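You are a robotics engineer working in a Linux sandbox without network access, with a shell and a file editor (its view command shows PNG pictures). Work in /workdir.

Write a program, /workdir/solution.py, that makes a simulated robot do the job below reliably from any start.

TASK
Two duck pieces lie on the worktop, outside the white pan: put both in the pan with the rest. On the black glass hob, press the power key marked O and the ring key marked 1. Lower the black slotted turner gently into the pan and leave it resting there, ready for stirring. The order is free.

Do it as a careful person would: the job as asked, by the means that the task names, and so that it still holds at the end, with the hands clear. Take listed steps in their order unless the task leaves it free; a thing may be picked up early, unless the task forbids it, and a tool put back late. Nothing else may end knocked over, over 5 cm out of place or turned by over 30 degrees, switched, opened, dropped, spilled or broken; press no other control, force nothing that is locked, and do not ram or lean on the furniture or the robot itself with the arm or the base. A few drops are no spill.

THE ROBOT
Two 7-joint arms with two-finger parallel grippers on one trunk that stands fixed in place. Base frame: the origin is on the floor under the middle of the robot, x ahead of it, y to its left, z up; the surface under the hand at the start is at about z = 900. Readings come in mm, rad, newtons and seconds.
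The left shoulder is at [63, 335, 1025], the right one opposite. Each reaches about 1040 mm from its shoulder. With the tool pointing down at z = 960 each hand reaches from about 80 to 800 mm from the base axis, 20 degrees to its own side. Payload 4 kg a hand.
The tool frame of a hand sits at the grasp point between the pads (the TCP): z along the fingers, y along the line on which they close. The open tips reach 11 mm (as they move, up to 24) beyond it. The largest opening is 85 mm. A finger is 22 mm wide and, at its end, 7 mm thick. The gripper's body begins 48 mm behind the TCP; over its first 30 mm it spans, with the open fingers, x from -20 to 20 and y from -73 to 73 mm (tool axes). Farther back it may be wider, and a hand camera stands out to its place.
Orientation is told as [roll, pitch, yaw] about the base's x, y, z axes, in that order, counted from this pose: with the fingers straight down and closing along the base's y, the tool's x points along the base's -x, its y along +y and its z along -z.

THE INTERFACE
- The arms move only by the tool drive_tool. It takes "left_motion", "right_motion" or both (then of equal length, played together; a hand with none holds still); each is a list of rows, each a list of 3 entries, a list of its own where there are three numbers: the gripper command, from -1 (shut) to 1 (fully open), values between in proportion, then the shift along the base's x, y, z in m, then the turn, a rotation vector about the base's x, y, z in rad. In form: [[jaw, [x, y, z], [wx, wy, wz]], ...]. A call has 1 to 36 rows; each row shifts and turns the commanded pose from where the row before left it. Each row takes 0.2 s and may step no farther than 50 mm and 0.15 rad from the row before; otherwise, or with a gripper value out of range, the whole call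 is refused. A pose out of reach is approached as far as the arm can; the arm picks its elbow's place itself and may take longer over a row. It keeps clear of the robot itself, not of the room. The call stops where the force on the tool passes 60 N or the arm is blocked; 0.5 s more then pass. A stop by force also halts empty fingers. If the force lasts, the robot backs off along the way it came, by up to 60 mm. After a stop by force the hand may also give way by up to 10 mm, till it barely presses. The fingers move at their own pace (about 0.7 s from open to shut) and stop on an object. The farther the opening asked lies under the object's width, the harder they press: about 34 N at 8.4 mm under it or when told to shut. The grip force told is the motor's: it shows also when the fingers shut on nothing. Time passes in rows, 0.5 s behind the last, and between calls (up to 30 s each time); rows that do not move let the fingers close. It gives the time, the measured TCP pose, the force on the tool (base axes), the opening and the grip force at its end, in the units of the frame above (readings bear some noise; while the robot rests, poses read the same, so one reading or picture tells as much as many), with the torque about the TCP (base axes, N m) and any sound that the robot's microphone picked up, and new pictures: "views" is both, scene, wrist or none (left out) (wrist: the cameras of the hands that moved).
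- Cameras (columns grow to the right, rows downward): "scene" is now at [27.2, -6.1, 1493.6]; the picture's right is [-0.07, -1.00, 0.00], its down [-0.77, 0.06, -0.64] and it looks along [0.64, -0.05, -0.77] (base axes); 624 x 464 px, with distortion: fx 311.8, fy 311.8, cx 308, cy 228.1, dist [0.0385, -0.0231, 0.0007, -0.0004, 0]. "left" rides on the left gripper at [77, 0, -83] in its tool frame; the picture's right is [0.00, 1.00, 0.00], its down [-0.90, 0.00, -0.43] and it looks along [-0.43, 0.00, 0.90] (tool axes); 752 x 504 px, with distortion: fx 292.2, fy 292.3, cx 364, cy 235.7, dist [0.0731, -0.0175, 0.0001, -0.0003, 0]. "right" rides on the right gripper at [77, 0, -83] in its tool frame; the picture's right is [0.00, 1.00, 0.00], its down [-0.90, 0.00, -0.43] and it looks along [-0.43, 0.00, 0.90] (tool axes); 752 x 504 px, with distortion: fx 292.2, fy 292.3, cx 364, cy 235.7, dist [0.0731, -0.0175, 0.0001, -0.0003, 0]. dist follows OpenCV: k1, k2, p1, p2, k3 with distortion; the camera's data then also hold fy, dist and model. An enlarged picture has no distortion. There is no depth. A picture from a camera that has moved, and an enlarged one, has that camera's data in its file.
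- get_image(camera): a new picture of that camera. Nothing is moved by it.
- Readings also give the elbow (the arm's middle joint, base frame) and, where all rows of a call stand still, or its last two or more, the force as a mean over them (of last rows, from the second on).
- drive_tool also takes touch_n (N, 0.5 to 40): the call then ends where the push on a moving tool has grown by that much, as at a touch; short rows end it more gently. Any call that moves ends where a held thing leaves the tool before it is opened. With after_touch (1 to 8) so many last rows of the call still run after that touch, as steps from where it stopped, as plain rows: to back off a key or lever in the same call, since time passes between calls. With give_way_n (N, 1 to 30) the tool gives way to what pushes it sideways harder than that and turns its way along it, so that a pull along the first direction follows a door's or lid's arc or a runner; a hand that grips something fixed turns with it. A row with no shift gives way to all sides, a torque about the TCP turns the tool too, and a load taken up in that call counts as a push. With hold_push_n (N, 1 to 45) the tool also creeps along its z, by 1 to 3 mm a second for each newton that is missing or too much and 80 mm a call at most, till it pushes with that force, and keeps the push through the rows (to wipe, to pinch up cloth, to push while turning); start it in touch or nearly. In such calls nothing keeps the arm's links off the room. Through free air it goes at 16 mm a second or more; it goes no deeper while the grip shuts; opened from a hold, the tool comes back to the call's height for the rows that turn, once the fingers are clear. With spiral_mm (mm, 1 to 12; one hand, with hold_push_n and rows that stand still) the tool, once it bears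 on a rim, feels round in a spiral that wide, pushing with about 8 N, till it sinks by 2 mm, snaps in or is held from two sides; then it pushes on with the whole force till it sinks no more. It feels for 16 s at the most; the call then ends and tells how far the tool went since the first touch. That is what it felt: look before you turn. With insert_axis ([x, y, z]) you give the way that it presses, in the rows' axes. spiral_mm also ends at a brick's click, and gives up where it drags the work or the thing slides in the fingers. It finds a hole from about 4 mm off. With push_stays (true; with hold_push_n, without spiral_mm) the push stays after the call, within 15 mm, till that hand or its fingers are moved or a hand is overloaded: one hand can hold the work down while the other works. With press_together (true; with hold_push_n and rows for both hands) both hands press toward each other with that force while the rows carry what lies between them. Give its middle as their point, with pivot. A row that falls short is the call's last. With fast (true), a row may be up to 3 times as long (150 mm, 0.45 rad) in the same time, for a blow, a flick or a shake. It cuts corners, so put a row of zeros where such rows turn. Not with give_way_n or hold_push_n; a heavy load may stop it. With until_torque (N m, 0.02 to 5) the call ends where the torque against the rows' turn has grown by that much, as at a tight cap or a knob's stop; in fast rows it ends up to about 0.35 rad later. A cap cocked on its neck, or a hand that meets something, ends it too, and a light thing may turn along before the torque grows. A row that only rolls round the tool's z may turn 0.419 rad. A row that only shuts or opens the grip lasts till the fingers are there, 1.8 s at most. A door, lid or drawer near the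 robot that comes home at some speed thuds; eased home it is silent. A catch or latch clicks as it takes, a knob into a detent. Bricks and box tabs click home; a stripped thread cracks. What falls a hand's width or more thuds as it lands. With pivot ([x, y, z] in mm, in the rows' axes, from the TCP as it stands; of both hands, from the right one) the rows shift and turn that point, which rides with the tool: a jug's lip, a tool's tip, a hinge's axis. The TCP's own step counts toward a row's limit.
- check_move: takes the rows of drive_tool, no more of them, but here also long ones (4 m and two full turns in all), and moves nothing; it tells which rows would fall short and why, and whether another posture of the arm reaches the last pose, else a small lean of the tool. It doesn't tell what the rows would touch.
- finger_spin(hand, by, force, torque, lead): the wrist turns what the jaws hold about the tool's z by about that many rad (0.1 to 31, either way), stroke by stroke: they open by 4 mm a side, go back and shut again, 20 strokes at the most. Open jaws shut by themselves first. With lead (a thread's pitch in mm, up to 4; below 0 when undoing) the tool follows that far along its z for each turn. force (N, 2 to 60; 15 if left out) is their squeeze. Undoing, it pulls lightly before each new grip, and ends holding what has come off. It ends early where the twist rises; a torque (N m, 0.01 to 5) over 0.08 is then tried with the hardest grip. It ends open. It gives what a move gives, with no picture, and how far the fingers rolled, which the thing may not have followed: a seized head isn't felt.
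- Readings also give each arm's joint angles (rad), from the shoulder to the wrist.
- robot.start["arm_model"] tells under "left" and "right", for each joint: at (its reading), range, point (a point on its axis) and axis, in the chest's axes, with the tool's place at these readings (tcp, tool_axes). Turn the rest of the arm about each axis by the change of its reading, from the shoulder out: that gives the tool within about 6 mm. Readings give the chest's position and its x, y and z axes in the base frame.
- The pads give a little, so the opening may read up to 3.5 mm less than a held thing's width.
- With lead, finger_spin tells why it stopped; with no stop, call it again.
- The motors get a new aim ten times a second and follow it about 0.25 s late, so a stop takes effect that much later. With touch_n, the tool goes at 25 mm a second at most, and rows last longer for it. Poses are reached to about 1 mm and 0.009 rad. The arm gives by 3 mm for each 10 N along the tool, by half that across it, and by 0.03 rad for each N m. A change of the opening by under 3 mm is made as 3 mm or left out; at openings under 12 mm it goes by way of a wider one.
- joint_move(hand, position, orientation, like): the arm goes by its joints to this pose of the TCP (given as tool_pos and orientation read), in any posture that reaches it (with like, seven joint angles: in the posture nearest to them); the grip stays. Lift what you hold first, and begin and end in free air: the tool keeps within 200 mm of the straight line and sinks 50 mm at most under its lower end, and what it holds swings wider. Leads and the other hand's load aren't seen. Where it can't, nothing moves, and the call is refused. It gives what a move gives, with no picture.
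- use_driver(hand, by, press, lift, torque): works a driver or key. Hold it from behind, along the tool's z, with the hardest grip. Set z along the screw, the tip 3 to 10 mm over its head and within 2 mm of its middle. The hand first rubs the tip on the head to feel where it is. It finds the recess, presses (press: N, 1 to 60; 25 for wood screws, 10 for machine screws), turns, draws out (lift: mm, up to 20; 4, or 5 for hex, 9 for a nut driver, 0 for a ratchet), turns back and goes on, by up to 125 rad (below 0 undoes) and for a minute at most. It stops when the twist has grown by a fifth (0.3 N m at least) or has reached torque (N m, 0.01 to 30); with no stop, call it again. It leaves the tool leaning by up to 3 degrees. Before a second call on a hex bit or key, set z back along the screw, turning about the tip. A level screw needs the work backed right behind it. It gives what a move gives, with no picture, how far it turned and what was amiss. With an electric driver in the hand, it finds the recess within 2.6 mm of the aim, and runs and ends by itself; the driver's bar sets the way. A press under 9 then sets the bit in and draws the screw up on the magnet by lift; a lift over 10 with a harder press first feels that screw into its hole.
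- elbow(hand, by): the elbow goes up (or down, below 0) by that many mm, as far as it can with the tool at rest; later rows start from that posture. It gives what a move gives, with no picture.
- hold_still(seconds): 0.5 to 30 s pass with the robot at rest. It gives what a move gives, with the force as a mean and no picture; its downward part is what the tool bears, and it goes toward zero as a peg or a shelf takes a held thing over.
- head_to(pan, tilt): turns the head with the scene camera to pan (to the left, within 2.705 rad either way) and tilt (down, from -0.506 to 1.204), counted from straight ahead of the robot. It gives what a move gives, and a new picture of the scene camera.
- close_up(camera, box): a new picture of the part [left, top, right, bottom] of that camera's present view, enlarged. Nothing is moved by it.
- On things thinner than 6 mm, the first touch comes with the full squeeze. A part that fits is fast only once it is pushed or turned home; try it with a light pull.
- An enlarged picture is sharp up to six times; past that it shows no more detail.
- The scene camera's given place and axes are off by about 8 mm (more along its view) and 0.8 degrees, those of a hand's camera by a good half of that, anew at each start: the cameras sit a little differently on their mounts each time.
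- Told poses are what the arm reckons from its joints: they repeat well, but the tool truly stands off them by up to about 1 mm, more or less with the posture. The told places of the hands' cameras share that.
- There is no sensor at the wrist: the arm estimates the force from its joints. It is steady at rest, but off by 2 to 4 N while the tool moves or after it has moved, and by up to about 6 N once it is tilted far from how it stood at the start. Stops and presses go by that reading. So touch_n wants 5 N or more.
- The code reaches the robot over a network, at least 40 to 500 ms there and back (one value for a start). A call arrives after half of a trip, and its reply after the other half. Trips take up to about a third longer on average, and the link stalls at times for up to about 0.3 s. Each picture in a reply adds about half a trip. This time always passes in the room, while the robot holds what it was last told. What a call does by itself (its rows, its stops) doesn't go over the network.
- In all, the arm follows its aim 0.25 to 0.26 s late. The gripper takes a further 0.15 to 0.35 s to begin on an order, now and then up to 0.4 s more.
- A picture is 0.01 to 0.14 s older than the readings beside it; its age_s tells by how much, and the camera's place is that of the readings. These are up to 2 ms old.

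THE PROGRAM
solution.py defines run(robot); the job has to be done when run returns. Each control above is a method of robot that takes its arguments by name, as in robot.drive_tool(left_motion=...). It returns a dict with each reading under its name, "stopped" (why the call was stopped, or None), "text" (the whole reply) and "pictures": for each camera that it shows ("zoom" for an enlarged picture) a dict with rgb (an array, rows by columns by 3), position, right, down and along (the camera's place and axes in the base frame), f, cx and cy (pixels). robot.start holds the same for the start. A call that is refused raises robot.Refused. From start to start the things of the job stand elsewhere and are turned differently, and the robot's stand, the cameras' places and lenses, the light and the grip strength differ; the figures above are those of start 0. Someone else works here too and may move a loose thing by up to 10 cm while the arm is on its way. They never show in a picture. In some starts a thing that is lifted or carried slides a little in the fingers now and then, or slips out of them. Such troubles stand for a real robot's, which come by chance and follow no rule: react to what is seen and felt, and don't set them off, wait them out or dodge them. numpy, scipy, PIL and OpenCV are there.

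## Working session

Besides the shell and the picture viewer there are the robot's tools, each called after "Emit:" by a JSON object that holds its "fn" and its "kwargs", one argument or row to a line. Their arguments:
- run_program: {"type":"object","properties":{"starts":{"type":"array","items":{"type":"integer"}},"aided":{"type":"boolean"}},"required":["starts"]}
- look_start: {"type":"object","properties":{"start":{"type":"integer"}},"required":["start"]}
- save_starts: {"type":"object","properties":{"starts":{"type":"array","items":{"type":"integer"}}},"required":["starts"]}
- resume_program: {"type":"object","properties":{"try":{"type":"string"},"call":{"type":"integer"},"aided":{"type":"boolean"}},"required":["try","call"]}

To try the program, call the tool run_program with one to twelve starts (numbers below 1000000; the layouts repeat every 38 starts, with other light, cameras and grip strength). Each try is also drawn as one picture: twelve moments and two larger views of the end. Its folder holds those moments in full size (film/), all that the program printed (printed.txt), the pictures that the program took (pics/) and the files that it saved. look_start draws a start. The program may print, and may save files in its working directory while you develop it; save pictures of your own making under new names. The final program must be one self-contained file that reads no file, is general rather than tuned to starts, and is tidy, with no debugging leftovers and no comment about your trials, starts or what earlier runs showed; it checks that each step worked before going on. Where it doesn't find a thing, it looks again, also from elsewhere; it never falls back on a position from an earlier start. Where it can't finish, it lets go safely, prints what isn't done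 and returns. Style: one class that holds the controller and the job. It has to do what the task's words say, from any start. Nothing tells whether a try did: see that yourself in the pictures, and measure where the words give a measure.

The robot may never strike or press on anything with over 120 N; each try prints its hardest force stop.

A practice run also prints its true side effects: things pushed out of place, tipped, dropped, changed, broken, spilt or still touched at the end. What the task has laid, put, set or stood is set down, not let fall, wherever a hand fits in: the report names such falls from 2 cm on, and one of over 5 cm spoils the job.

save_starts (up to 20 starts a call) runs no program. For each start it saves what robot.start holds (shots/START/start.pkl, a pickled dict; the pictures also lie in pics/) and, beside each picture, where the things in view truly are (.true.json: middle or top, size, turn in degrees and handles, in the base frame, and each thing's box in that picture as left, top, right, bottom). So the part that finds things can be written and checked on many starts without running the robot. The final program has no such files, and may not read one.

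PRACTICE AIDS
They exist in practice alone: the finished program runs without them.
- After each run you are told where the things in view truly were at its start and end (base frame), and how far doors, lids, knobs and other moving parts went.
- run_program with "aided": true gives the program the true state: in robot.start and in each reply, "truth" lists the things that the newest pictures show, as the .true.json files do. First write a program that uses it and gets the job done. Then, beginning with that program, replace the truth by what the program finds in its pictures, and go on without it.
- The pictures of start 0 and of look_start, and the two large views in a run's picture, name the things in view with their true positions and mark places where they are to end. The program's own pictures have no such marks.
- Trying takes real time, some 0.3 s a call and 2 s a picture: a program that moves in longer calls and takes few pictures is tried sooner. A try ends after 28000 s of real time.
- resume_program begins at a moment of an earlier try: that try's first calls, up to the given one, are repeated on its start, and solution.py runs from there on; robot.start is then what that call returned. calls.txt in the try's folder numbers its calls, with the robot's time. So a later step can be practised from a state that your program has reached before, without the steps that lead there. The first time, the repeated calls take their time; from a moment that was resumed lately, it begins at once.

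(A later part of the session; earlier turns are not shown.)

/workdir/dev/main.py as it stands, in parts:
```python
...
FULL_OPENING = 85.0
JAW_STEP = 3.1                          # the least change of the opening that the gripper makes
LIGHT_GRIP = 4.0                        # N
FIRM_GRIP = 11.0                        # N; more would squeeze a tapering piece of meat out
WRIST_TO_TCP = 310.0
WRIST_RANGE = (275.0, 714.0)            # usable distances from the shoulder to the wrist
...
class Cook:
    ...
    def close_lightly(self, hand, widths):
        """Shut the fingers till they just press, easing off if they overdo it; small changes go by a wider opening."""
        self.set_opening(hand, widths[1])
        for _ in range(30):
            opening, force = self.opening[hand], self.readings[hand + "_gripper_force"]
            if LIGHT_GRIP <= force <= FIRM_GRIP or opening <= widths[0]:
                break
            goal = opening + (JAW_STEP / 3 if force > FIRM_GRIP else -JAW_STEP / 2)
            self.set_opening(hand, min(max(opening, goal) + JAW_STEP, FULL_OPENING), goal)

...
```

```bash
cd /workdir && sed -n 330,700p dev/main.py
```

```text
    def picture(self, camera, around=None, half=None):
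        """A new picture; with around and half, enlarged to that patch of the worktop."""
        if around is None:
            shot = self.whole[camera] = self.note(self.robot.get_image(camera=camera))["pictures"][camera]
        else:
            corners = around + np.array(list(product((-1, 1), (-1, 1), (0,)))) * (*half, 0)
            columns, rows = self.project(self.whole[camera], corners)
            height, width = self.whole[camera]["rgb"].shape[:2]
            box = [max(columns.min(), 0), max(rows.min(), 0), min(columns.max(), width), min(rows.max(), height)]
            shot = self.note(self.robot.close_up(camera=camera, box=[int(v) for v in box]))["pictures"]["zoom"]
        shot = dict(shot, rgb=shot["rgb"] / self.white[camera])
        if camera in SIDE:
            shot["gripper"] = (*self.pose(camera), self.readings[camera + "_grip_width"], bool(self.taken_at[camera]))
        return shot

    def top_view(self, shot, centre, half, cell, relief=None):
        """The picture laid on the level of centre, or on heights relief(places): colours, what is seen, places."""
        steps = [np.arange(-int(h / cell), int(h / cell) + 1) * cell for h in half]
        places = centre + np.stack(np.meshgrid(*steps, [0.0], indexing="ij"), axis=-1)[:, :, 0]
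        if relief:
            places[..., 2] = relief(places)
        columns, rows = self.project(shot, places)
        rgb = shot["rgb"].astype(np.float32)
        seen = (columns > 1) & (rows > 1) & (columns < rgb.shape[1] - 2) & (rows < rgb.shape[0] - 2)
        if "gripper" in shot:
            place, rotation, opening, holding = shot["gripper"]
            eye, rays = (shot["position"] - place) @ rotation, (places - shot["position"]) @ rotation
            tips = TIP_REACH + (14 if holding else 6) - 12.5 * (opening / FULL_OPENING) ** 2.5
            gap = -10 if holding else opening / 2 - 6
            for x in (-14, 0, 26 if holding else 16):
                hit = eye + rays * ((x - eye[0]) / np.minimum(rays[..., :1], -1e-6))
                aside, ahead = np.abs(hit[..., 1]), hit[..., 2]
                inner = gap - 0.8 * np.maximum(-22 - ahead, 0)
                outer = opening / 2 + 18 + 0.9 * (tips - ahead)
                seen &= ~((ahead < tips) & (aside > inner) & (aside < outer)) & (ahead > -44)
        view = cv2.remap(rgb, columns.astype(np.float32), rows.astype(np.float32), cv2.INTER_LINEAR,
                         borderMode=cv2.BORDER_REPLICATE)
        return view, seen, places

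    @staticmethod
    def disc(diameter, cell):
        size = 2 * max(int(diameter / cell / 2), 1) + 1
        return cv2.getStructuringElement(cv2.MORPH_ELLIPSE, (size, size))

    @staticmethod
    def redness(view):
        return (view[..., 0] - view[..., 1]) / (view[..., 0] + view[..., 1] + 25)

    def match(self, evidence, seen, places, shape, size, headings=(0.0,), scales=(1.0,), allowed=True):
        """Where, among the allowed cells, a shape fits best: (score, place, heading).

        shape(along, across) gives the cells where evidence should be 1, and one or more sets where it
        should be 0. The score is the least difference of their means; unseen cells don't count.
        """
        cell = places[1, 0, 0] - places[0, 0, 0]
        steps = np.arange(-int(size / cell), int(size / cell) + 1) * cell
        x, y = np.meshgrid(steps, steps, indexing="ij")
        seen = seen.astype(np.float32)
        evidence = (evidence.astype(np.float32) - 0.5) * seen
        best = (-np.inf, None, None)
        for heading, scale in product(headings, scales):
            cos, sin = np.cos(heading) / scale, np.sin(heading) / scale
            on, *offs = shape(x * cos + y * sin, y * cos - x * sin)
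            kernels = np.array([on / on.sum() - off / off.sum() for off in offs], np.float32)
            fit = np.min([cv2.filter2D(evidence, -1, kernel, borderType=cv2.BORDER_CONSTANT) for kernel in kernels], 0)
            share = cv2.filter2D(seen, -1, np.abs(kernels).mean(axis=0) / 2, borderType=cv2.BORDER_CONSTANT)
            fit *= allowed / np.sqrt(np.maximum(share, 0.4))
            peak = np.unravel_index(fit.argmax(), fit.shape)
            if fit[peak] > best[0]:
                best = (float(fit[peak]), places[peak], heading)
        return best

    # ------------------------------------------------------------------ finding things

    def find_pan(self, shot, near, half, cell):
        """The pan is bright inside its thin black rim."""
        view, seen, places = self.top_view(shot, np.r_[near[:2], PAN_RIM], half, cell)
        grey = view[..., :2].mean(axis=2)
        bright = grey / (cv2.dilate(grey, self.disc(20, cell)) + 20)

        def rim(along, across):
            out = np.hypot(along, across) - PAN_RADIUS
            return (out > -7 - 2 * cell) & (out < -3 - cell / 2), np.abs(out) < 1 + cell / 2

        return self.match(bright, seen, places, rim, 165, scales=np.arange(0.97, 1.031, 0.01))

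    def find_bowl(self, shot, near, half, cell):
        """The steel bowl shows as a circle of edges with plain worktop round it."""
        view, seen, places = self.top_view(shot, np.r_[near[:2], BOWL_RIM], half, cell)
        edges = ndimage.gaussian_gradient_magnitude(np.log(view[..., 1] + 20), 0.8)

        def rim(along, across):
            out = np.hypot(along, across) - BOWL_RADIUS
            return np.abs(out + 1) < 1.5 + cell / 2, (out > 3 + 2 * cell) & (out < 12 + 3 * cell)

        return self.match(np.minimum(edges / 0.1, 1), seen, places, rim, 135, scales=np.arange(0.96, 1.041, 0.02))

    def find_panel(self, shot, near, half, cell, headings):
        """The row of white rings on the black glass."""
        view, seen, places = self.top_view(shot, np.r_[near[:2], GLASS + 1], half, cell)
        grey = view.min(axis=2)
        ground = cv2.morphologyEx(grey, cv2.MORPH_OPEN, self.disc(26, cell))
        marks = np.clip((grey - ground) / (3 * ground + 70), 0, 1)

        def rings(along, across):
            out = np.min([np.hypot(along, across - key) for key in KEYS.values()], axis=0) - KEY_RADIUS
            on = np.abs(out + 0.4 * cell - 0.5) < 0.4 + 0.6 * cell
            return on, (out > 1.5 + cell) & (out < 6 + 2 * cell) & (along > -9)

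        return self.match(marks, seen, places, rings, 155, headings, scales=(0.98, 1.0, 1.02))

    def match_turner(self, dark, seen, places, near, within, headings):
        """The turner's outline, with lighter ground on both sides and its middle within this far of near."""
        cell = places[1, 0, 0] - places[0, 0, 0]

        def outline(along, across):
            width = np.interp(along, TURNER_ALONG, TURNER_HALF_WIDTH)
            out = np.maximum(np.abs(across) - width, np.abs(along + 3) - 163)
            round_it = (out > cell / 2) & (out < 12 + cell)
            return (out < 0) / (width + 10), round_it & (across > 0), round_it & (across < 0)

        allowed = np.linalg.norm((places - near)[..., :2], axis=2) < within
        return self.match(dark, seen, places, outline, 185, headings, allowed=allowed)

    def find_turner(self, shot, near, within, cell, headings, relief=None):
        """On the worktop it is much darker than the ground nearby, also in shade."""
        view, seen, places = self.top_view(shot, near, (within + 185, within + 185), cell, relief)
        grey = view.max(axis=2) * seen
        ground = np.maximum(cv2.morphologyEx(grey, cv2.MORPH_CLOSE, self.disc(90, cell)), 0.4 * grey.max())
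        dark = np.clip((0.75 - (grey + 12) / (ground + 12)) / 0.4, 0, 1)
        return self.match_turner(dark, seen, places, near, within, headings)

    def find_turner_in_pan(self, shot):
        """Inside the rim it is the only black thing."""
        view, seen, places = self.top_view(shot, self.pan - 15 * UP, (315, 315), 2)
        seen &= np.linalg.norm((places - self.pan)[..., :2], axis=2) < PAN_RADIUS - 12
        grey = view.max(axis=2)
        dark = np.clip((0.3 - grey / np.percentile(grey[seen], 80)) / 0.2, 0, 1)
        return self.match_turner(dark, seen, places, self.pan, 130, np.arange(0, 360, 3) * DEG)

    def find_ducks(self, shot, near, half, cell):
        """Middles and outlines of the meat-red lumps outside the pan and the bowl, the nearest first."""
        view, seen, places = self.top_view(shot, np.r_[near[:2], WORKTOP + DUCK_HEIGHT / 2], half, cell)
        view = cv2.GaussianBlur(view, (0, 0), 0.7)
        red, surplus = self.redness(view), view[..., 0] - view[..., 1]
        flesh = (surplus > 20) & (red < 0.5) & (view[..., 1] - view[..., 2] < 0.4 * surplus)
        meat = (red > 0.09) & (surplus > 14) & seen
        # White fat and glare show no red, but the thin line of skin round them is redder than its ground.
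        redder = [cv2.morphologyEx(tint, cv2.MORPH_TOPHAT, self.disc(9, cell)) for tint in (red, surplus)]
        bright = seen & (view[..., 0] > 0.6 * np.percentile(view[..., 0], 90))
        skin = (redder[0] > 0.02) & (redder[1] > 8) & bright & ndimage.binary_dilation(meat, self.disc(44, cell))
        whole = cv2.morphologyEx((meat | skin).astype(np.uint8), cv2.MORPH_CLOSE, self.disc(9, cell))
        solid = cv2.morphologyEx(ndimage.binary_fill_holes(whole).astype(np.uint8), cv2.MORPH_OPEN, self.disc(7, cell))
        labels, count = ndimage.label(solid)
        ducks = []
        for label in range(1, count + 1):
            lump = labels == label
            if not 200 < lump.sum() * cell ** 2 < 3200 or (lump & meat).sum() * cell ** 2 < 60:
                continue
            if np.median(surplus[lump & meat]) < 28 or flesh[lump & meat].mean() < 0.25:
                continue
            piece = whole & cv2.dilate(lump.astype(np.uint8), self.disc(24, cell))
            outline = cv2.convexHull(places[piece > 0, :2].astype(np.float32))
            narrow, wide = sorted(cv2.minAreaRect(outline)[1])
            moments = cv2.moments(outline)
            centre = np.array([moments["m10"] / moments["m00"], moments["m01"] / moments["m00"], places[0, 0, 2]])
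            ray = centre - shot["position"]
            hidden = [np.linalg.norm((centre + ray * (rim[2] - centre[2]) / ray[2] - rim)[:2]) < radius
                      for rim, radius in ((self.pan, PAN_RADIUS), (self.bowl, BOWL_RADIUS + 8)) if rim is not None]
            if narrow > 14 and wide < 85 and centre[0] < self.pan[0] - 40 and not any(hidden):
                ducks.append((centre, outline[:, 0]))
        return sorted(ducks, key=lambda duck: np.linalg.norm(duck[0][:2] - near[:2]))

    # ------------------------------------------------------------------ looking round

    def views(self):
        """Pictures of the worktop: from the head with the hands out of the way, then from the hands."""
        for pan, tilt in HEAD_VIEWS:
            for hand in SIDE:
                self.park(hand)
            if np.abs(np.subtract(self.readings["head pan, tilt"], (pan, tilt))).max() > 0.02:
                self.note(self.robot.head_to(pan=pan, tilt=tilt))
            yield self.picture("scene")
        for hand in SIDE:
            shot = self.look_down(hand, AHEAD + (0, SIDE[hand] * 200, 0), HOVER + 160, least_tilt=25)
            self.park(hand)
            yield shot

    def look_down(self, hand, place, height, least_tilt=0):
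        """A hand camera's picture of a place, with the TCP above it at this height."""
        self.rise(hand, HOVER - 30)
        self.move(hand, *self.within_reach(hand, np.r_[place[:2], height], least_tilt))
        return self.picture(hand)

    def find_fixtures(self):
        """Find the pan, the keys and the bowl roughly, and give the hands their roles."""
        for shot in self.views():
            pan_score, pan, _ = self.find_pan(shot, AHEAD, (400, 560), 3)
            panel_score, *panel = self.find_panel(shot, AHEAD, (300, 500), 2, np.arange(-12, 13, 3) * DEG)
            if pan_score > 0.15 and panel_score > 0.3:
                self.pan, self.panel = pan, panel
                score, bowl, _ = self.find_bowl(shot, AHEAD, (400, 620), 3)
                self.bowl = bowl if score > 0.28 and np.linalg.norm(bowl - pan) > 250 else None
                self.main, self.helper = ("right", "left") if pan[1] < 0 else ("left", "right")
                self.refine_bowl()
                return True
        return False

    def refine_bowl(self):
        """The gripper may have to work right beside the bowl, so fix its place from close by."""
        if self.bowl is not None:
            hand = "left" if self.bowl[1] > 0 else "right"
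            back = 45 * self.unit(self.bearing(hand, self.bowl))
            shot = self.look_down(hand, self.bowl - back, BOWL_RIM + 130, least_tilt=25)
            score, bowl, _ = self.find_bowl(shot, self.bowl, (190, 190), 1.5)
            if score > 0.3 and np.linalg.norm(bowl - self.bowl) < 80:
                self.bowl = bowl
            self.park(hand)

    def look_over_pan(self, hand, back=35.0, least_tilt=30, height=PAN_RIM + 125):
        """Fix the pan's place with the TCP this far back from its middle, and give the picture."""
        place = self.pan - back * self.unit(self.bearing(hand, self.pan))
        shot = self.look_down(hand, place, height, least_tilt)
        score, pan, _ = self.find_pan(shot, self.pan, (290, 290), 1.5)
        if score < 0.2:
            raise Trouble("the pan's rim isn't in view")
        self.pan = pan
        return shot

    def map_pan(self):
        """Note what lies where in the pan; tell by how many square mm the meat has grown."""
        self.opening[self.main] = FULL_OPENING
        shot = self.look_over_pan(self.main)
        view, seen, _ = self.top_view(shot, np.r_[self.pan[:2], PAN_FLOOR + 17], (160, 160), 1)
        floor = np.linalg.norm(PAN_CELLS, axis=2) < 122
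        smooth = cv2.GaussianBlur(view, (0, 0), 1)
        red, yellow = self.redness(smooth), self.redness(smooth[..., 1:])
        meat = ((red > 0.15) | (red - 0.5 * yellow > 0.03)).astype(np.uint8)
        meat = cv2.morphologyEx(meat, cv2.MORPH_CLOSE, self.disc(5, 1))
        meat = cv2.morphologyEx(meat, cv2.MORPH_OPEN, self.disc(9, 1))
        before, self.meat = self.meat, ((meat > 0) | ~seen) & floor

        between = floor & ~ndimage.binary_dilation(self.meat, self.disc(9, 1))
        level = np.log(view[..., 1] + 20)
        rough = np.sqrt(cv2.GaussianBlur((level - cv2.GaussianBlur(level, (0, 0), 2)) ** 2, (0, 0), 2))
        grains = between & (rough > 0.045)
        oil = between & (red < 0.08) & (yellow > np.percentile(yellow[between & ~grains], 25) + 0.1)
        oil = ndimage.binary_opening(oil, self.disc(9, 1))
        self.loose = (0.15 * grains + 1.2 * ndimage.gaussian_filter(1.0 * grains, 22)
                      + 1.5 * ndimage.binary_dilation(oil, self.disc(30, 1)))
        if before is None:
            return 0
        return int(ndimage.binary_opening(self.meat & ~before, self.disc(9, 1)).sum())

    # ------------------------------------------------------------------ the duck pieces

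    def plan_duck_grip(self, hand, shot, ducks):
        """Across the piece's narrowest way, with room for the fingers: (place, rotation, width).

        The fingertips go down to the worktop, since a piece's sloping sides squeeze out of a higher grip.
        """
        centre, outline = ducks[0]
        ray = centre - shot["position"]
        smear = 0.6 * DUCK_HEIGHT * ray[:2] / ray[2]
        view, seen, places = self.top_view(shot, centre, (70, 70), 2)
        grey = view.max(axis=2)
        offsets = places[..., :2] - centre[:2]
        outside = Delaunay(1.15 * (outline - centre[:2])).find_simplex(offsets) < 0
        things = [offsets[seen & outside & (grey < 0.3 * np.percentile(grey, 80))]]
        things += [other - centre[:2] for _, other in ducks[1:] for _ in range(10)]
        things = np.vstack(things)
        plans = []
        for twist, tilt in product(range(-120, 121, 5), (0, 10, 20, 30)):
            rotation = self.attitude(self.bearing(hand, centre) + twist * DEG, tilt * DEG)
            across = rotation[:2, 1]
            width = np.ptp(outline @ across) - abs(smear @ across)
            opening = min(width + DUCK_MARGIN, FULL_OPENING)
            place = np.r_[centre[:2], WORKTOP + 0.8 + 11 * np.sin(tilt * DEG)] - TIP_REACH * rotation[:, 2]
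            place[:2] += 7 * rotation[:2, 2]
            if not all(self.reaches(hand, np.r_[place[:2], z], rotation) for z in (place[2], HOVER - 30)):
                continue
            beside = np.abs(things @ (across[1], -across[0])) < 16
            crowd = np.sum(beside & (np.abs(things @ across) < opening / 2 + 16))
            cost = (width + 0.15 * tilt + 0.02 * abs(twist) + min(0.3 * crowd, 20)
                    + 2 * max(8 - self.clearance(place, rotation, opening), 0)
                    + 8 * sum(abs(across @ failed) > 0.94 for failed in self.failed_grips))
            plans.append((cost, (place, rotation, width)))
        if not plans:
            raise Trouble("the duck piece is out of reach")
        return min(plans, key=lambda plan: plan[0])[1]

    def pick_duck(self, hand, centre, back, height):
        """Look, line up, look again and take the piece; tell its width, or None if none is seen."""
        shot = self.look_down(hand, centre - back * self.unit(self.bearing(hand, centre)), height)
        for lined_up in (False, True, True, True):
            ducks = self.find_ducks(shot, centre, (160, 160), 1)
            if not ducks:
                return None
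            moved = np.linalg.norm((ducks[0][0] - centre)[:2])
            if lined_up and moved < 15:
                break
            centre = ducks[0][0]
            place, rotation, width = self.plan_duck_grip(hand, shot, ducks)
            self.opening[hand] = min(width + DUCK_MARGIN, FULL_OPENING)
            self.move(hand, np.r_[place[:2], HOVER - 30], rotation)
            shot = self.picture(hand)
        else:
            raise Trouble("the duck piece doesn't stay where it was seen")
        place[:2] += (ducks[0][0] - centre)[:2]
        self.reach_down(hand, place, rotation)
        self.close_lightly(hand, (14, min(width + 9, FULL_OPENING - JAW_STEP)))
        width = self.confirm_grasp(hand, (13, 55))
        force = self.readings[hand + "_gripper_force"]
        self.failed_grips.append(rotation[:2, 1])
        self.rise(hand, HOVER - 30)
        if self.readings[hand + "_gripper_force"] < min(0.6 * force, LIGHT_GRIP):
            raise Trouble("it is creeping out of the fingers")
        self.failed_grips.clear()
        return width

    def plan_duck_spot(self, hand, width):
        """The pose that sets the held piece on bare floor, away from the grains and oil that it would stir up.

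        A fingertip that lands on other meat would be pushed aside, so the fingers need room too.
        """
        taken = self.meat | (np.linalg.norm(PAN_CELLS, axis=2) > 112)
        crowd = 3 * taken + self.loose + 0.6 * np.exp(-ndimage.distance_transform_edt(~taken) / 3)
        x, y = np.mgrid[-50:51, -50:51]
        plans = []
        for twist in range(-60, 61, 15):
            heading = self.bearing(hand, self.pan) + twist * DEG
            along, across = x * np.cos(heading) + y * np.sin(heading), y * np.cos(heading) - x * np.sin(heading)
            piece = (along / 22) ** 2 + (across / (width / 2 + 4)) ** 2 < 1
            fingers = (np.abs(along + 2) < 15) & (np.abs(across) < width / 2 + 11)
            overlap = cv2.filter2D(crowd, -1, np.maximum(1.3 * piece, fingers))
            hollows = (overlap == ndimage.minimum_filter(overlap, 15)) & ~taken
            for cell, tilt in product(zip(*np.nonzero(hollows)), range(15, 51, 5)):
                rotation = self.attitude(heading, tilt * DEG)
                place = np.r_[self.pan[:2] + PAN_CELLS[cell], PAN_FLOOR + 21] - 11 * rotation[:, 2]
                if self.reaches(hand, np.r_[place[:2], HOVER - 30], rotation):
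                    plans.append((overlap[cell] + 3 * tilt + 0.3 * abs(twist), (place, rotation)))
        if not plans:
            raise Trouble("the pan is out of reach")
        return min(plans, key=lambda plan: plan[0])[1]

    def place_duck(self, hand, width):
        """See from outside the rim that the pan is still there, then go in low and set the piece down."""
        mapped = self.pan
        self.look_over_pan(hand, back=PAN_RADIUS + 50, least_tilt=45, height=HOVER)
        if np.linalg.norm(self.pan - mapped) < 20:
            self.pan = mapped
        place, rotation = self.plan_duck_spot(hand, width)
        toward_rim = max(np.linalg.norm((place - self.pan)[:2]) - 45, 0)
        self.move(hand, place + (32 + toward_rim / 2) * UP, rotation, step=25)
        self.lower(hand, place[2], near_enough=12)
        self.release(hand, 10)
        self.rise(hand, HOVER - 30)

    def next_duck(self, missed, thorough):
        """Where a piece lies outside the pan, if one is seen, and a close look that hasn't missed it yet.

        The thicker piece goes first, while there is most room in the pan.
        """
        for shot in self.views():
            ducks = self.find_ducks(shot, AHEAD - (70, 0, 0), (380, 520), 2)
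            for centre, _ in sorted(ducks, key=lambda duck: -min(cv2.minAreaRect(duck[1])[1])):
                misses = sum(np.linalg.norm(centre - other) < 25 for other in missed)
                if misses < len(CLOSE_LOOKS):
                    return centre, CLOSE_LOOKS[misses]
            if not thorough:
                break
```

```bash
cd /workdir && sed -n 700,1000p dev/main.py
```

```text
                break
        return None, None

    def put_ducks_in_pan(self):
        """Done when two pieces have arrived in the pan and none is seen outside it."""
        arrived, missed, carried = 0, [], False
        for _ in range(14):
            try:
                if carried or self.meat is None:
                    arrived += self.map_pan() > 200
                    carried = False
                centre, look = self.next_duck(missed, thorough=arrived < 2)
                if centre is None:
                    return arrived >= 2
                near = np.linalg.norm((centre - self.shoulder[self.main])[:2]) < 800
                hand = self.main if near else self.helper
                width = self.pick_duck(hand, centre, *look)
                if width is None:
                    missed.append(centre)
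                else:
                    carried = True
                    self.place_duck(hand, width)
                if hand != self.main:
                    self.park(hand)
            except Trouble as trouble:
                print("Duck piece:", trouble)
                self.let_go_safely()
        return False

    # ------------------------------------------------------------------ the keys

    def on_panel(self, along_row):
        centre, heading = self.panel
        return centre + along_row * self.unit(heading + 90 * DEG)

    def read_hob(self, hand):
        """Fix the keys' place from close by; give the red digits beside the three ring keys."""
        centre, heading = self.panel
        for back in (55, 20, 100):
            self.rise(hand, HOVER)
            self.move(hand, np.r_[centre[:2], HOVER] - back * self.unit(heading), self.attitude(heading, KEY_TILT))
            shot = self.picture(hand)
            score, *panel = self.find_panel(shot, centre, (75, 210), 0.75, heading + np.arange(-3, 3.1, 0.75) * DEG)
            if score > 0.28:
                break
        else:
            raise Trouble("the keys aren't in view")
        self.panel = panel
        shot = self.picture(hand, self.on_panel(KEYS["2"] + DIGIT_BESIDE_KEY), (40, 85))
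        views = [self.top_view(shot, self.on_panel(KEYS[ring] + DIGIT_BESIDE_KEY), (14, 11), 0.5)[0] for ring in "123"]
        return [np.clip((view[..., 0] - view[..., 1:].max(axis=2) - 20) / 60, 0, 1) for view in views]

    @staticmethod
    def hob_state(digits):
        """Whether the display is lit, and whether ring 1 shows other than the idle rings' zero."""
        lit = [digit.sum() > 40 for digit in digits]
        if sum(lit) < 2:
            return False, False
        likeness = [cv2.matchTemplate(np.pad(digits[0], 8), idle, cv2.TM_CCORR_NORMED).max() for idle in digits[1:]]
        return True, lit[0] and max(likeness) < 0.8

    def press(self, hand, key, force, beyond):
        """One short press with the lowest edge of the shut fingertips, this far beyond the key's middle."""
        self.opening[hand] = 0.0
        ahead, rotation = self.unit(self.panel[1]), self.attitude(self.panel[1], KEY_TILT)
        above = self.on_panel(KEYS[key]) + beyond * ahead + 14 * UP - rotation @ (-11, 0, TIP_REACH)
        clear = above + 45 * UP - 45 * ahead
        self.move(hand, clear, rotation)
        self.move(hand, above, step=15)
        self.drive(hand, [self.row(hand, -2 * UP)] * int(12 + force / 3), touch_n=force, after_touch=1)
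        self.move(hand, above, step=15)
        self.move(hand, clear, step=25)
        self.opening[hand] = FULL_OPENING

    def switch_on_ring(self):
        """Press the power key, then ring key 1; a key is pressed again, harder, only if it didn't take."""
        presses = {key: [(8, -1), (14, -6), (20, 4), (38, -1)] for key in "O1"}
        for _ in range(12):
            try:
                powered, ring_on = self.hob_state(self.read_hob(self.main))
                key = "1" if powered else "O"
                if ring_on or not presses[key]:
                    return ring_on
                self.press(self.main, key, *presses[key].pop(0))
            except Trouble as trouble:
                print("Hob:", trouble)
                self.let_go_safely()
        return False

    # ------------------------------------------------------------------ the turner

    def plan_turner_grip(self, centre, heading):
        """(hand, pose, opening, final): final if that hold can go on to lay the turner in the pan.

        In a tight place the hand comes down off to one side, and a finger draws the handle in.
        """
        ahead, left = self.unit(heading), self.unit(heading + 90 * DEG)
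        plans = []
        for hand, along, tilt, back in product(SIDE, (-130, -100, -80, -60, -45, -35, -25),
                                               (0, 15, 25, 35, 40, 45), (0, 180)):
            rotation = self.attitude(heading + back * DEG, tilt * DEG)
            place = centre + along * ahead - 16 * rotation[:, 2]
            place[2] = WORKTOP + 1 + np.abs(rotation[2]) @ (11, 0, TIP_REACH)
            if not (self.reaches(hand, place, rotation) and self.reaches(hand, np.r_[place[:2], HOVER], rotation)):
                continue
            final = hand == self.main and not back and tilt >= 35 and -60 <= along <= -35
            for aside in range(-24, 25, 8):
                pose, opening = (place + aside * left, rotation), TURNER_OPENING + 1.5 * abs(aside)
                cost = (60 * (not final) + 0.3 * abs(along + 45) + 0.3 * abs(tilt - (37 if final else 20))
                        + 0.6 * abs(aside) + 8 * max(14 - self.clearance(*pose, opening), 0))
                plans.append((cost, (hand, pose, opening, final)))
        if not plans:
            raise Trouble("the turner is out of reach")
        return min(plans, key=lambda plan: plan[0])[1]

    @staticmethod
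    def turner_relief(centre, ahead):
        """The heights of the turner's edges where it lies on the worktop, as a function of places."""
        return lambda places: WORKTOP + 4 + np.interp((places - centre) @ ahead, TURNER_ALONG, TURNER_UNDERSIDE)

    def spot_turner(self, shot, centre):
        """The turner's middle and the way its blade points, from a hand camera."""
        near = np.r_[centre[:2], WORKTOP + 13]
        score, centre, heading = self.find_turner(shot, near, 140, 3, np.arange(0, 360, 4) * DEG)
        for cell, spread in ((2, 4 * DEG), (1.25, 2 * DEG)):
            headings = heading + np.linspace(-spread, spread, 9)
            relief = self.turner_relief(centre, self.unit(heading))
            score, centre, heading = self.find_turner(shot, centre, 30, cell, headings, relief)
        if score < 0.4:
            raise Trouble("the turner isn't where it was seen")
        return centre, heading

    def turner_shift(self, hand, centre, heading):
        """How far along its length the gripped turner lies from where it was seen before."""
        shot, ahead, found = self.picture(hand), self.unit(heading), centre
        headings = heading + np.arange(-3, 3.1, 1.5) * DEG
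        for within in (115, 30):
            found = self.find_turner(shot, found, within, 1.5, headings, self.turner_relief(found, ahead))[1]
        return (found - centre) @ ahead

    def pick_turner(self, centre, heading):
        """Take the turner by its handle: (hand, final, the hand's pose in the turner's own frame)."""
        hand = self.plan_turner_grip(centre, heading)[0]
        shot = self.look_down(hand, centre, HOVER + 85, least_tilt=25)
        centre, heading = self.spot_turner(shot, centre)
        for _ in range(4):
            hand, (place, rotation), opening, final = self.plan_turner_grip(centre, heading)
            self.park(self.helper if hand == self.main else self.main)
            self.move(hand, np.r_[place[:2], HOVER], rotation)
            planned = self.frame(np.r_[centre[:2], WORKTOP], heading)
            centre, heading = self.spot_turner(self.picture(hand), centre)
            lying = self.frame(np.r_[centre[:2], WORKTOP], heading)
            hold = self.relative((place, rotation), planned)
            if np.linalg.norm(lying[0] - planned[0]) < 18 and np.abs(lying[1] - planned[1]).max() < 0.08:
                break
        else:
            raise Trouble("the turner doesn't stay where it was seen")
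        place, rotation = self.absolute(hold, lying)
        self.opening[hand] = opening
        self.move(hand, np.r_[place[:2], HOVER - 15], rotation)
        self.reach_down(hand, place, rotation)
        self.set_opening(hand, 0.0)
        self.confirm_grasp(hand, (10, 28))
        if final and not GRIP_SLACK[0] < self.turner_shift(hand, centre, heading) < GRIP_SLACK[1]:
            self.release(hand, 18)
            raise Trouble("the fingers hold it in the wrong place")
        hold = hold[0] * (1, 0, 1), hold[1]
        self.lift_turner(hand, hold)
        return hand, final, hold

    def lift_turner(self, hand, hold):
        """Draw it out from under any rim or handle first, where it would catch."""
        place, rotation = self.pose(hand)
        edges = np.vstack([np.c_[TURNER_ALONG, side * TURNER_HALF_WIDTH, TURNER_UNDERSIDE] for side in (-1, 1)])
        edges = place + (edges - hold[0]) @ hold[1] @ rotation.T

        def cost(shift):
            room = [self.clearance(place + share * shift, rotation, 20) for share in (0.5, 1)]
            return np.linalg.norm(shift) + 20 * max(12 - min(self.gap(edges + shift), *room), 0)

        shift = min((np.array([x, y, 0.0]) for x, y in product(range(-100, 101, 10), repeat=2)), key=cost)
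        if shift.any():
            self.move(hand, place + shift + 6 * UP, step=10)
            self.taken_at[hand] = place + shift, rotation
        self.move(hand, np.r_[(place + shift)[:2], HOVER], step=15)

    def relay_turner(self, hand, hold):
        """Lay the turner on the strip before the hob, where the main hand can take it the right way."""
        side = SIDE[self.helper]
        lying = self.frame(np.array([self.panel[0][0] - 160, side * 130, WORKTOP]), side * 60 * DEG)
        self.set_down(hand, *self.absolute(hold, lying))

    def plan_turner_rest(self, hand, hold):
        """Where the blade lies lowest with the handle on the rim: that point of the rim, heading, pitch."""
        radius = np.linalg.norm(PAN_CELLS, axis=2)
        ground = np.maximum(np.interp(radius, (112, 135, PAN_RADIUS), (PAN_FLOOR, PAN_FLOOR + 22, PAN_RIM)),
                            PAN_FLOOR + 24 * self.meat)
        along = np.repeat(np.arange(-30, 165, 5), 7)
        across = np.tile(np.linspace(-1, 1, 7), len(along) // 7) * np.interp(along, TURNER_ALONG, TURNER_HALF_WIDTH)
        under = np.interp(along, TURNER_ALONG, TURNER_UNDERSIDE) - TURNER_ON_RIM[2]
        lever = along - TURNER_ON_RIM[0]
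        plans = []
        for twist, aside in product(range(-50, 51, 5), range(-25, 26, 5)):
            heading = self.bearing(hand, self.pan) + twist * DEG
            ahead, left = self.unit(heading), self.unit(heading + 90 * DEG)
            rim = aside * left - np.sqrt(PAN_RADIUS ** 2 - aside ** 2) * ahead
            cells = rim + lever[:, None] * ahead + across[:, None] * left
            below = ndimage.map_coordinates(ground, (cells[:, :2] - PAN_CELLS[0, 0]).T, order=0, mode="nearest")
            pitch = np.arcsin(np.min((PAN_RIM + under - below) / lever))
            place, rotation = self.absolute(hold, self.resting(rim, heading, pitch + BLADE_FIRST))
            if self.reaches(hand, place + 70 * UP, rotation):
                plans.append((-pitch / DEG + 0.04 * abs(twist) + 0.06 * abs(aside), (rim, heading, pitch)))
        if not plans:
            raise Trouble("the pan is out of reach")
        return min(plans, key=lambda plan: plan[0])[1]

    def resting(self, rim, heading, pitch):
        """The turner's frame with its handle on the rim, at this offset from the pan's middle."""
        place, rotation = self.frame(self.pan + rim, heading, pitch)
        return place - rotation @ TURNER_ON_RIM, rotation

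    def lay_turner_in_pan(self, hand, hold):
        """Lower it blade first till the handle meets the rim, and let go."""
        self.look_over_pan(hand, back=80, least_tilt=35)
        rim, heading, pitch = self.plan_turner_rest(hand, hold)
        place, rotation = self.absolute(hold, self.resting(rim, heading, pitch + BLADE_FIRST))
        self.move(hand, place + 70 * UP, rotation, step=25)
        self.move(hand, place + 40 * UP, step=10)
        self.lower(hand, place[2] - 18)
        self.release(hand, 18)
        self.move(hand, self.pose(hand)[0] + 60 * UP - 15 * self.unit(heading), step=15)

    def turner_rests_in_pan(self):
        """Whether its blade and its middle are seen well inside the rim."""
        self.opening[self.main] = FULL_OPENING
        back = 60 * self.unit(self.bearing(self.main, self.pan))
        shot = self.look_down(self.main, self.pan - back, PAN_RIM + 135, least_tilt=30)
        score, centre, heading = self.find_turner_in_pan(shot)
        inside = [np.linalg.norm((centre + along * self.unit(heading) - self.pan)[:2]) for along in (-20, 150)]
        return score > 0.35 and inside[0] < PAN_RADIUS - 25 and inside[1] < PAN_RADIUS - 10

    def locate_turner(self):
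        """The turner's middle and heading, if it is seen outside the pan."""
        for shot in self.views():
            score, centre, heading = self.find_turner(shot, AHEAD, 400, 3, np.arange(0, 360, 4) * DEG)
            if score > 0.45 and np.linalg.norm((centre - self.pan)[:2]) > PAN_RADIUS:
                return centre, heading
        return None

    def put_turner_in_pan(self):
        for _ in range(9):
            try:
                if self.meat is None:
                    self.map_pan()
                lying = self.locate_turner()
                if lying is None:
                    return self.turner_rests_in_pan()
                hand, final, hold = self.pick_turner(*lying)
                if not final:
                    self.relay_turner(hand, hold)
                    continue
                self.lay_turner_in_pan(hand, hold)
                if self.turner_rests_in_pan():
                    return True
            except Trouble as trouble:
                print("Turner:", trouble)
                self.let_go_safely()
        return False

    # ------------------------------------------------------------------ the job

    def run(self):
        steps = {"the duck pieces put in the pan": self.put_ducks_in_pan,
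                 "the turner laid in the pan": self.put_turner_in_pan,
                 "the power key and ring key 1 pressed": self.switch_on_ring}
        undone = list(steps)
        try:
            if self.find_fixtures():
                for name, step in steps.items():
                    if step():
                        undone.remove(name)
            else:
                print("The pan and the hob's keys weren't found.")
        except (Trouble, self.robot.Refused) as trouble:
            print("Stopped:", trouble)
        self.let_go_safely()
        print("Not done: " + "; ".join(undone) if undone else "All done.")


def run(robot):
    Cook(robot).run()
```

```bash
cd /workdir && python3 - <<'E'
p='dev/main.py'
s=open(p).read()
def rep(a,b):
    global s
    assert s.count(a)==1,a
    s=s.replace(a,b)
rep('''FIRM_GRIP = 11.0                        # N; more would squeeze a tapering piece of meat out
''','''FIRM_GRIP = 6.5                         # N; more would dent meat or squeeze a tapering piece out
''')
rep('''JAW_STEP = 3.1                          # the least change of the opening that the gripper makes
''','''JAW_STEP = 3.1                          # the least change of the opening that the gripper makes
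FINE_STEP = 0.7                         # of the opening, once the fingers touch something soft
''')
rep('''            goal = opening + (JAW_STEP / 3 if force > FIRM_GRIP else -JAW_STEP / 2)
''','''            goal = opening + FINE_STEP * (1 if force > FIRM_GRIP else -1 if force > 0.7 else -2)
''')
rep('''        for _ in range(30):
            opening, force''','''        for _ in range(40):
            opening, force''')
open(p,'w').write(s)
E
cp dev/main.py dev/main_v7.py; cp dev/main.py solution.py; python3 -c "import ast;ast.parse(open('solution.py').read())"; awk 'length>120' solution.py | wc -l
```

```text
0
```

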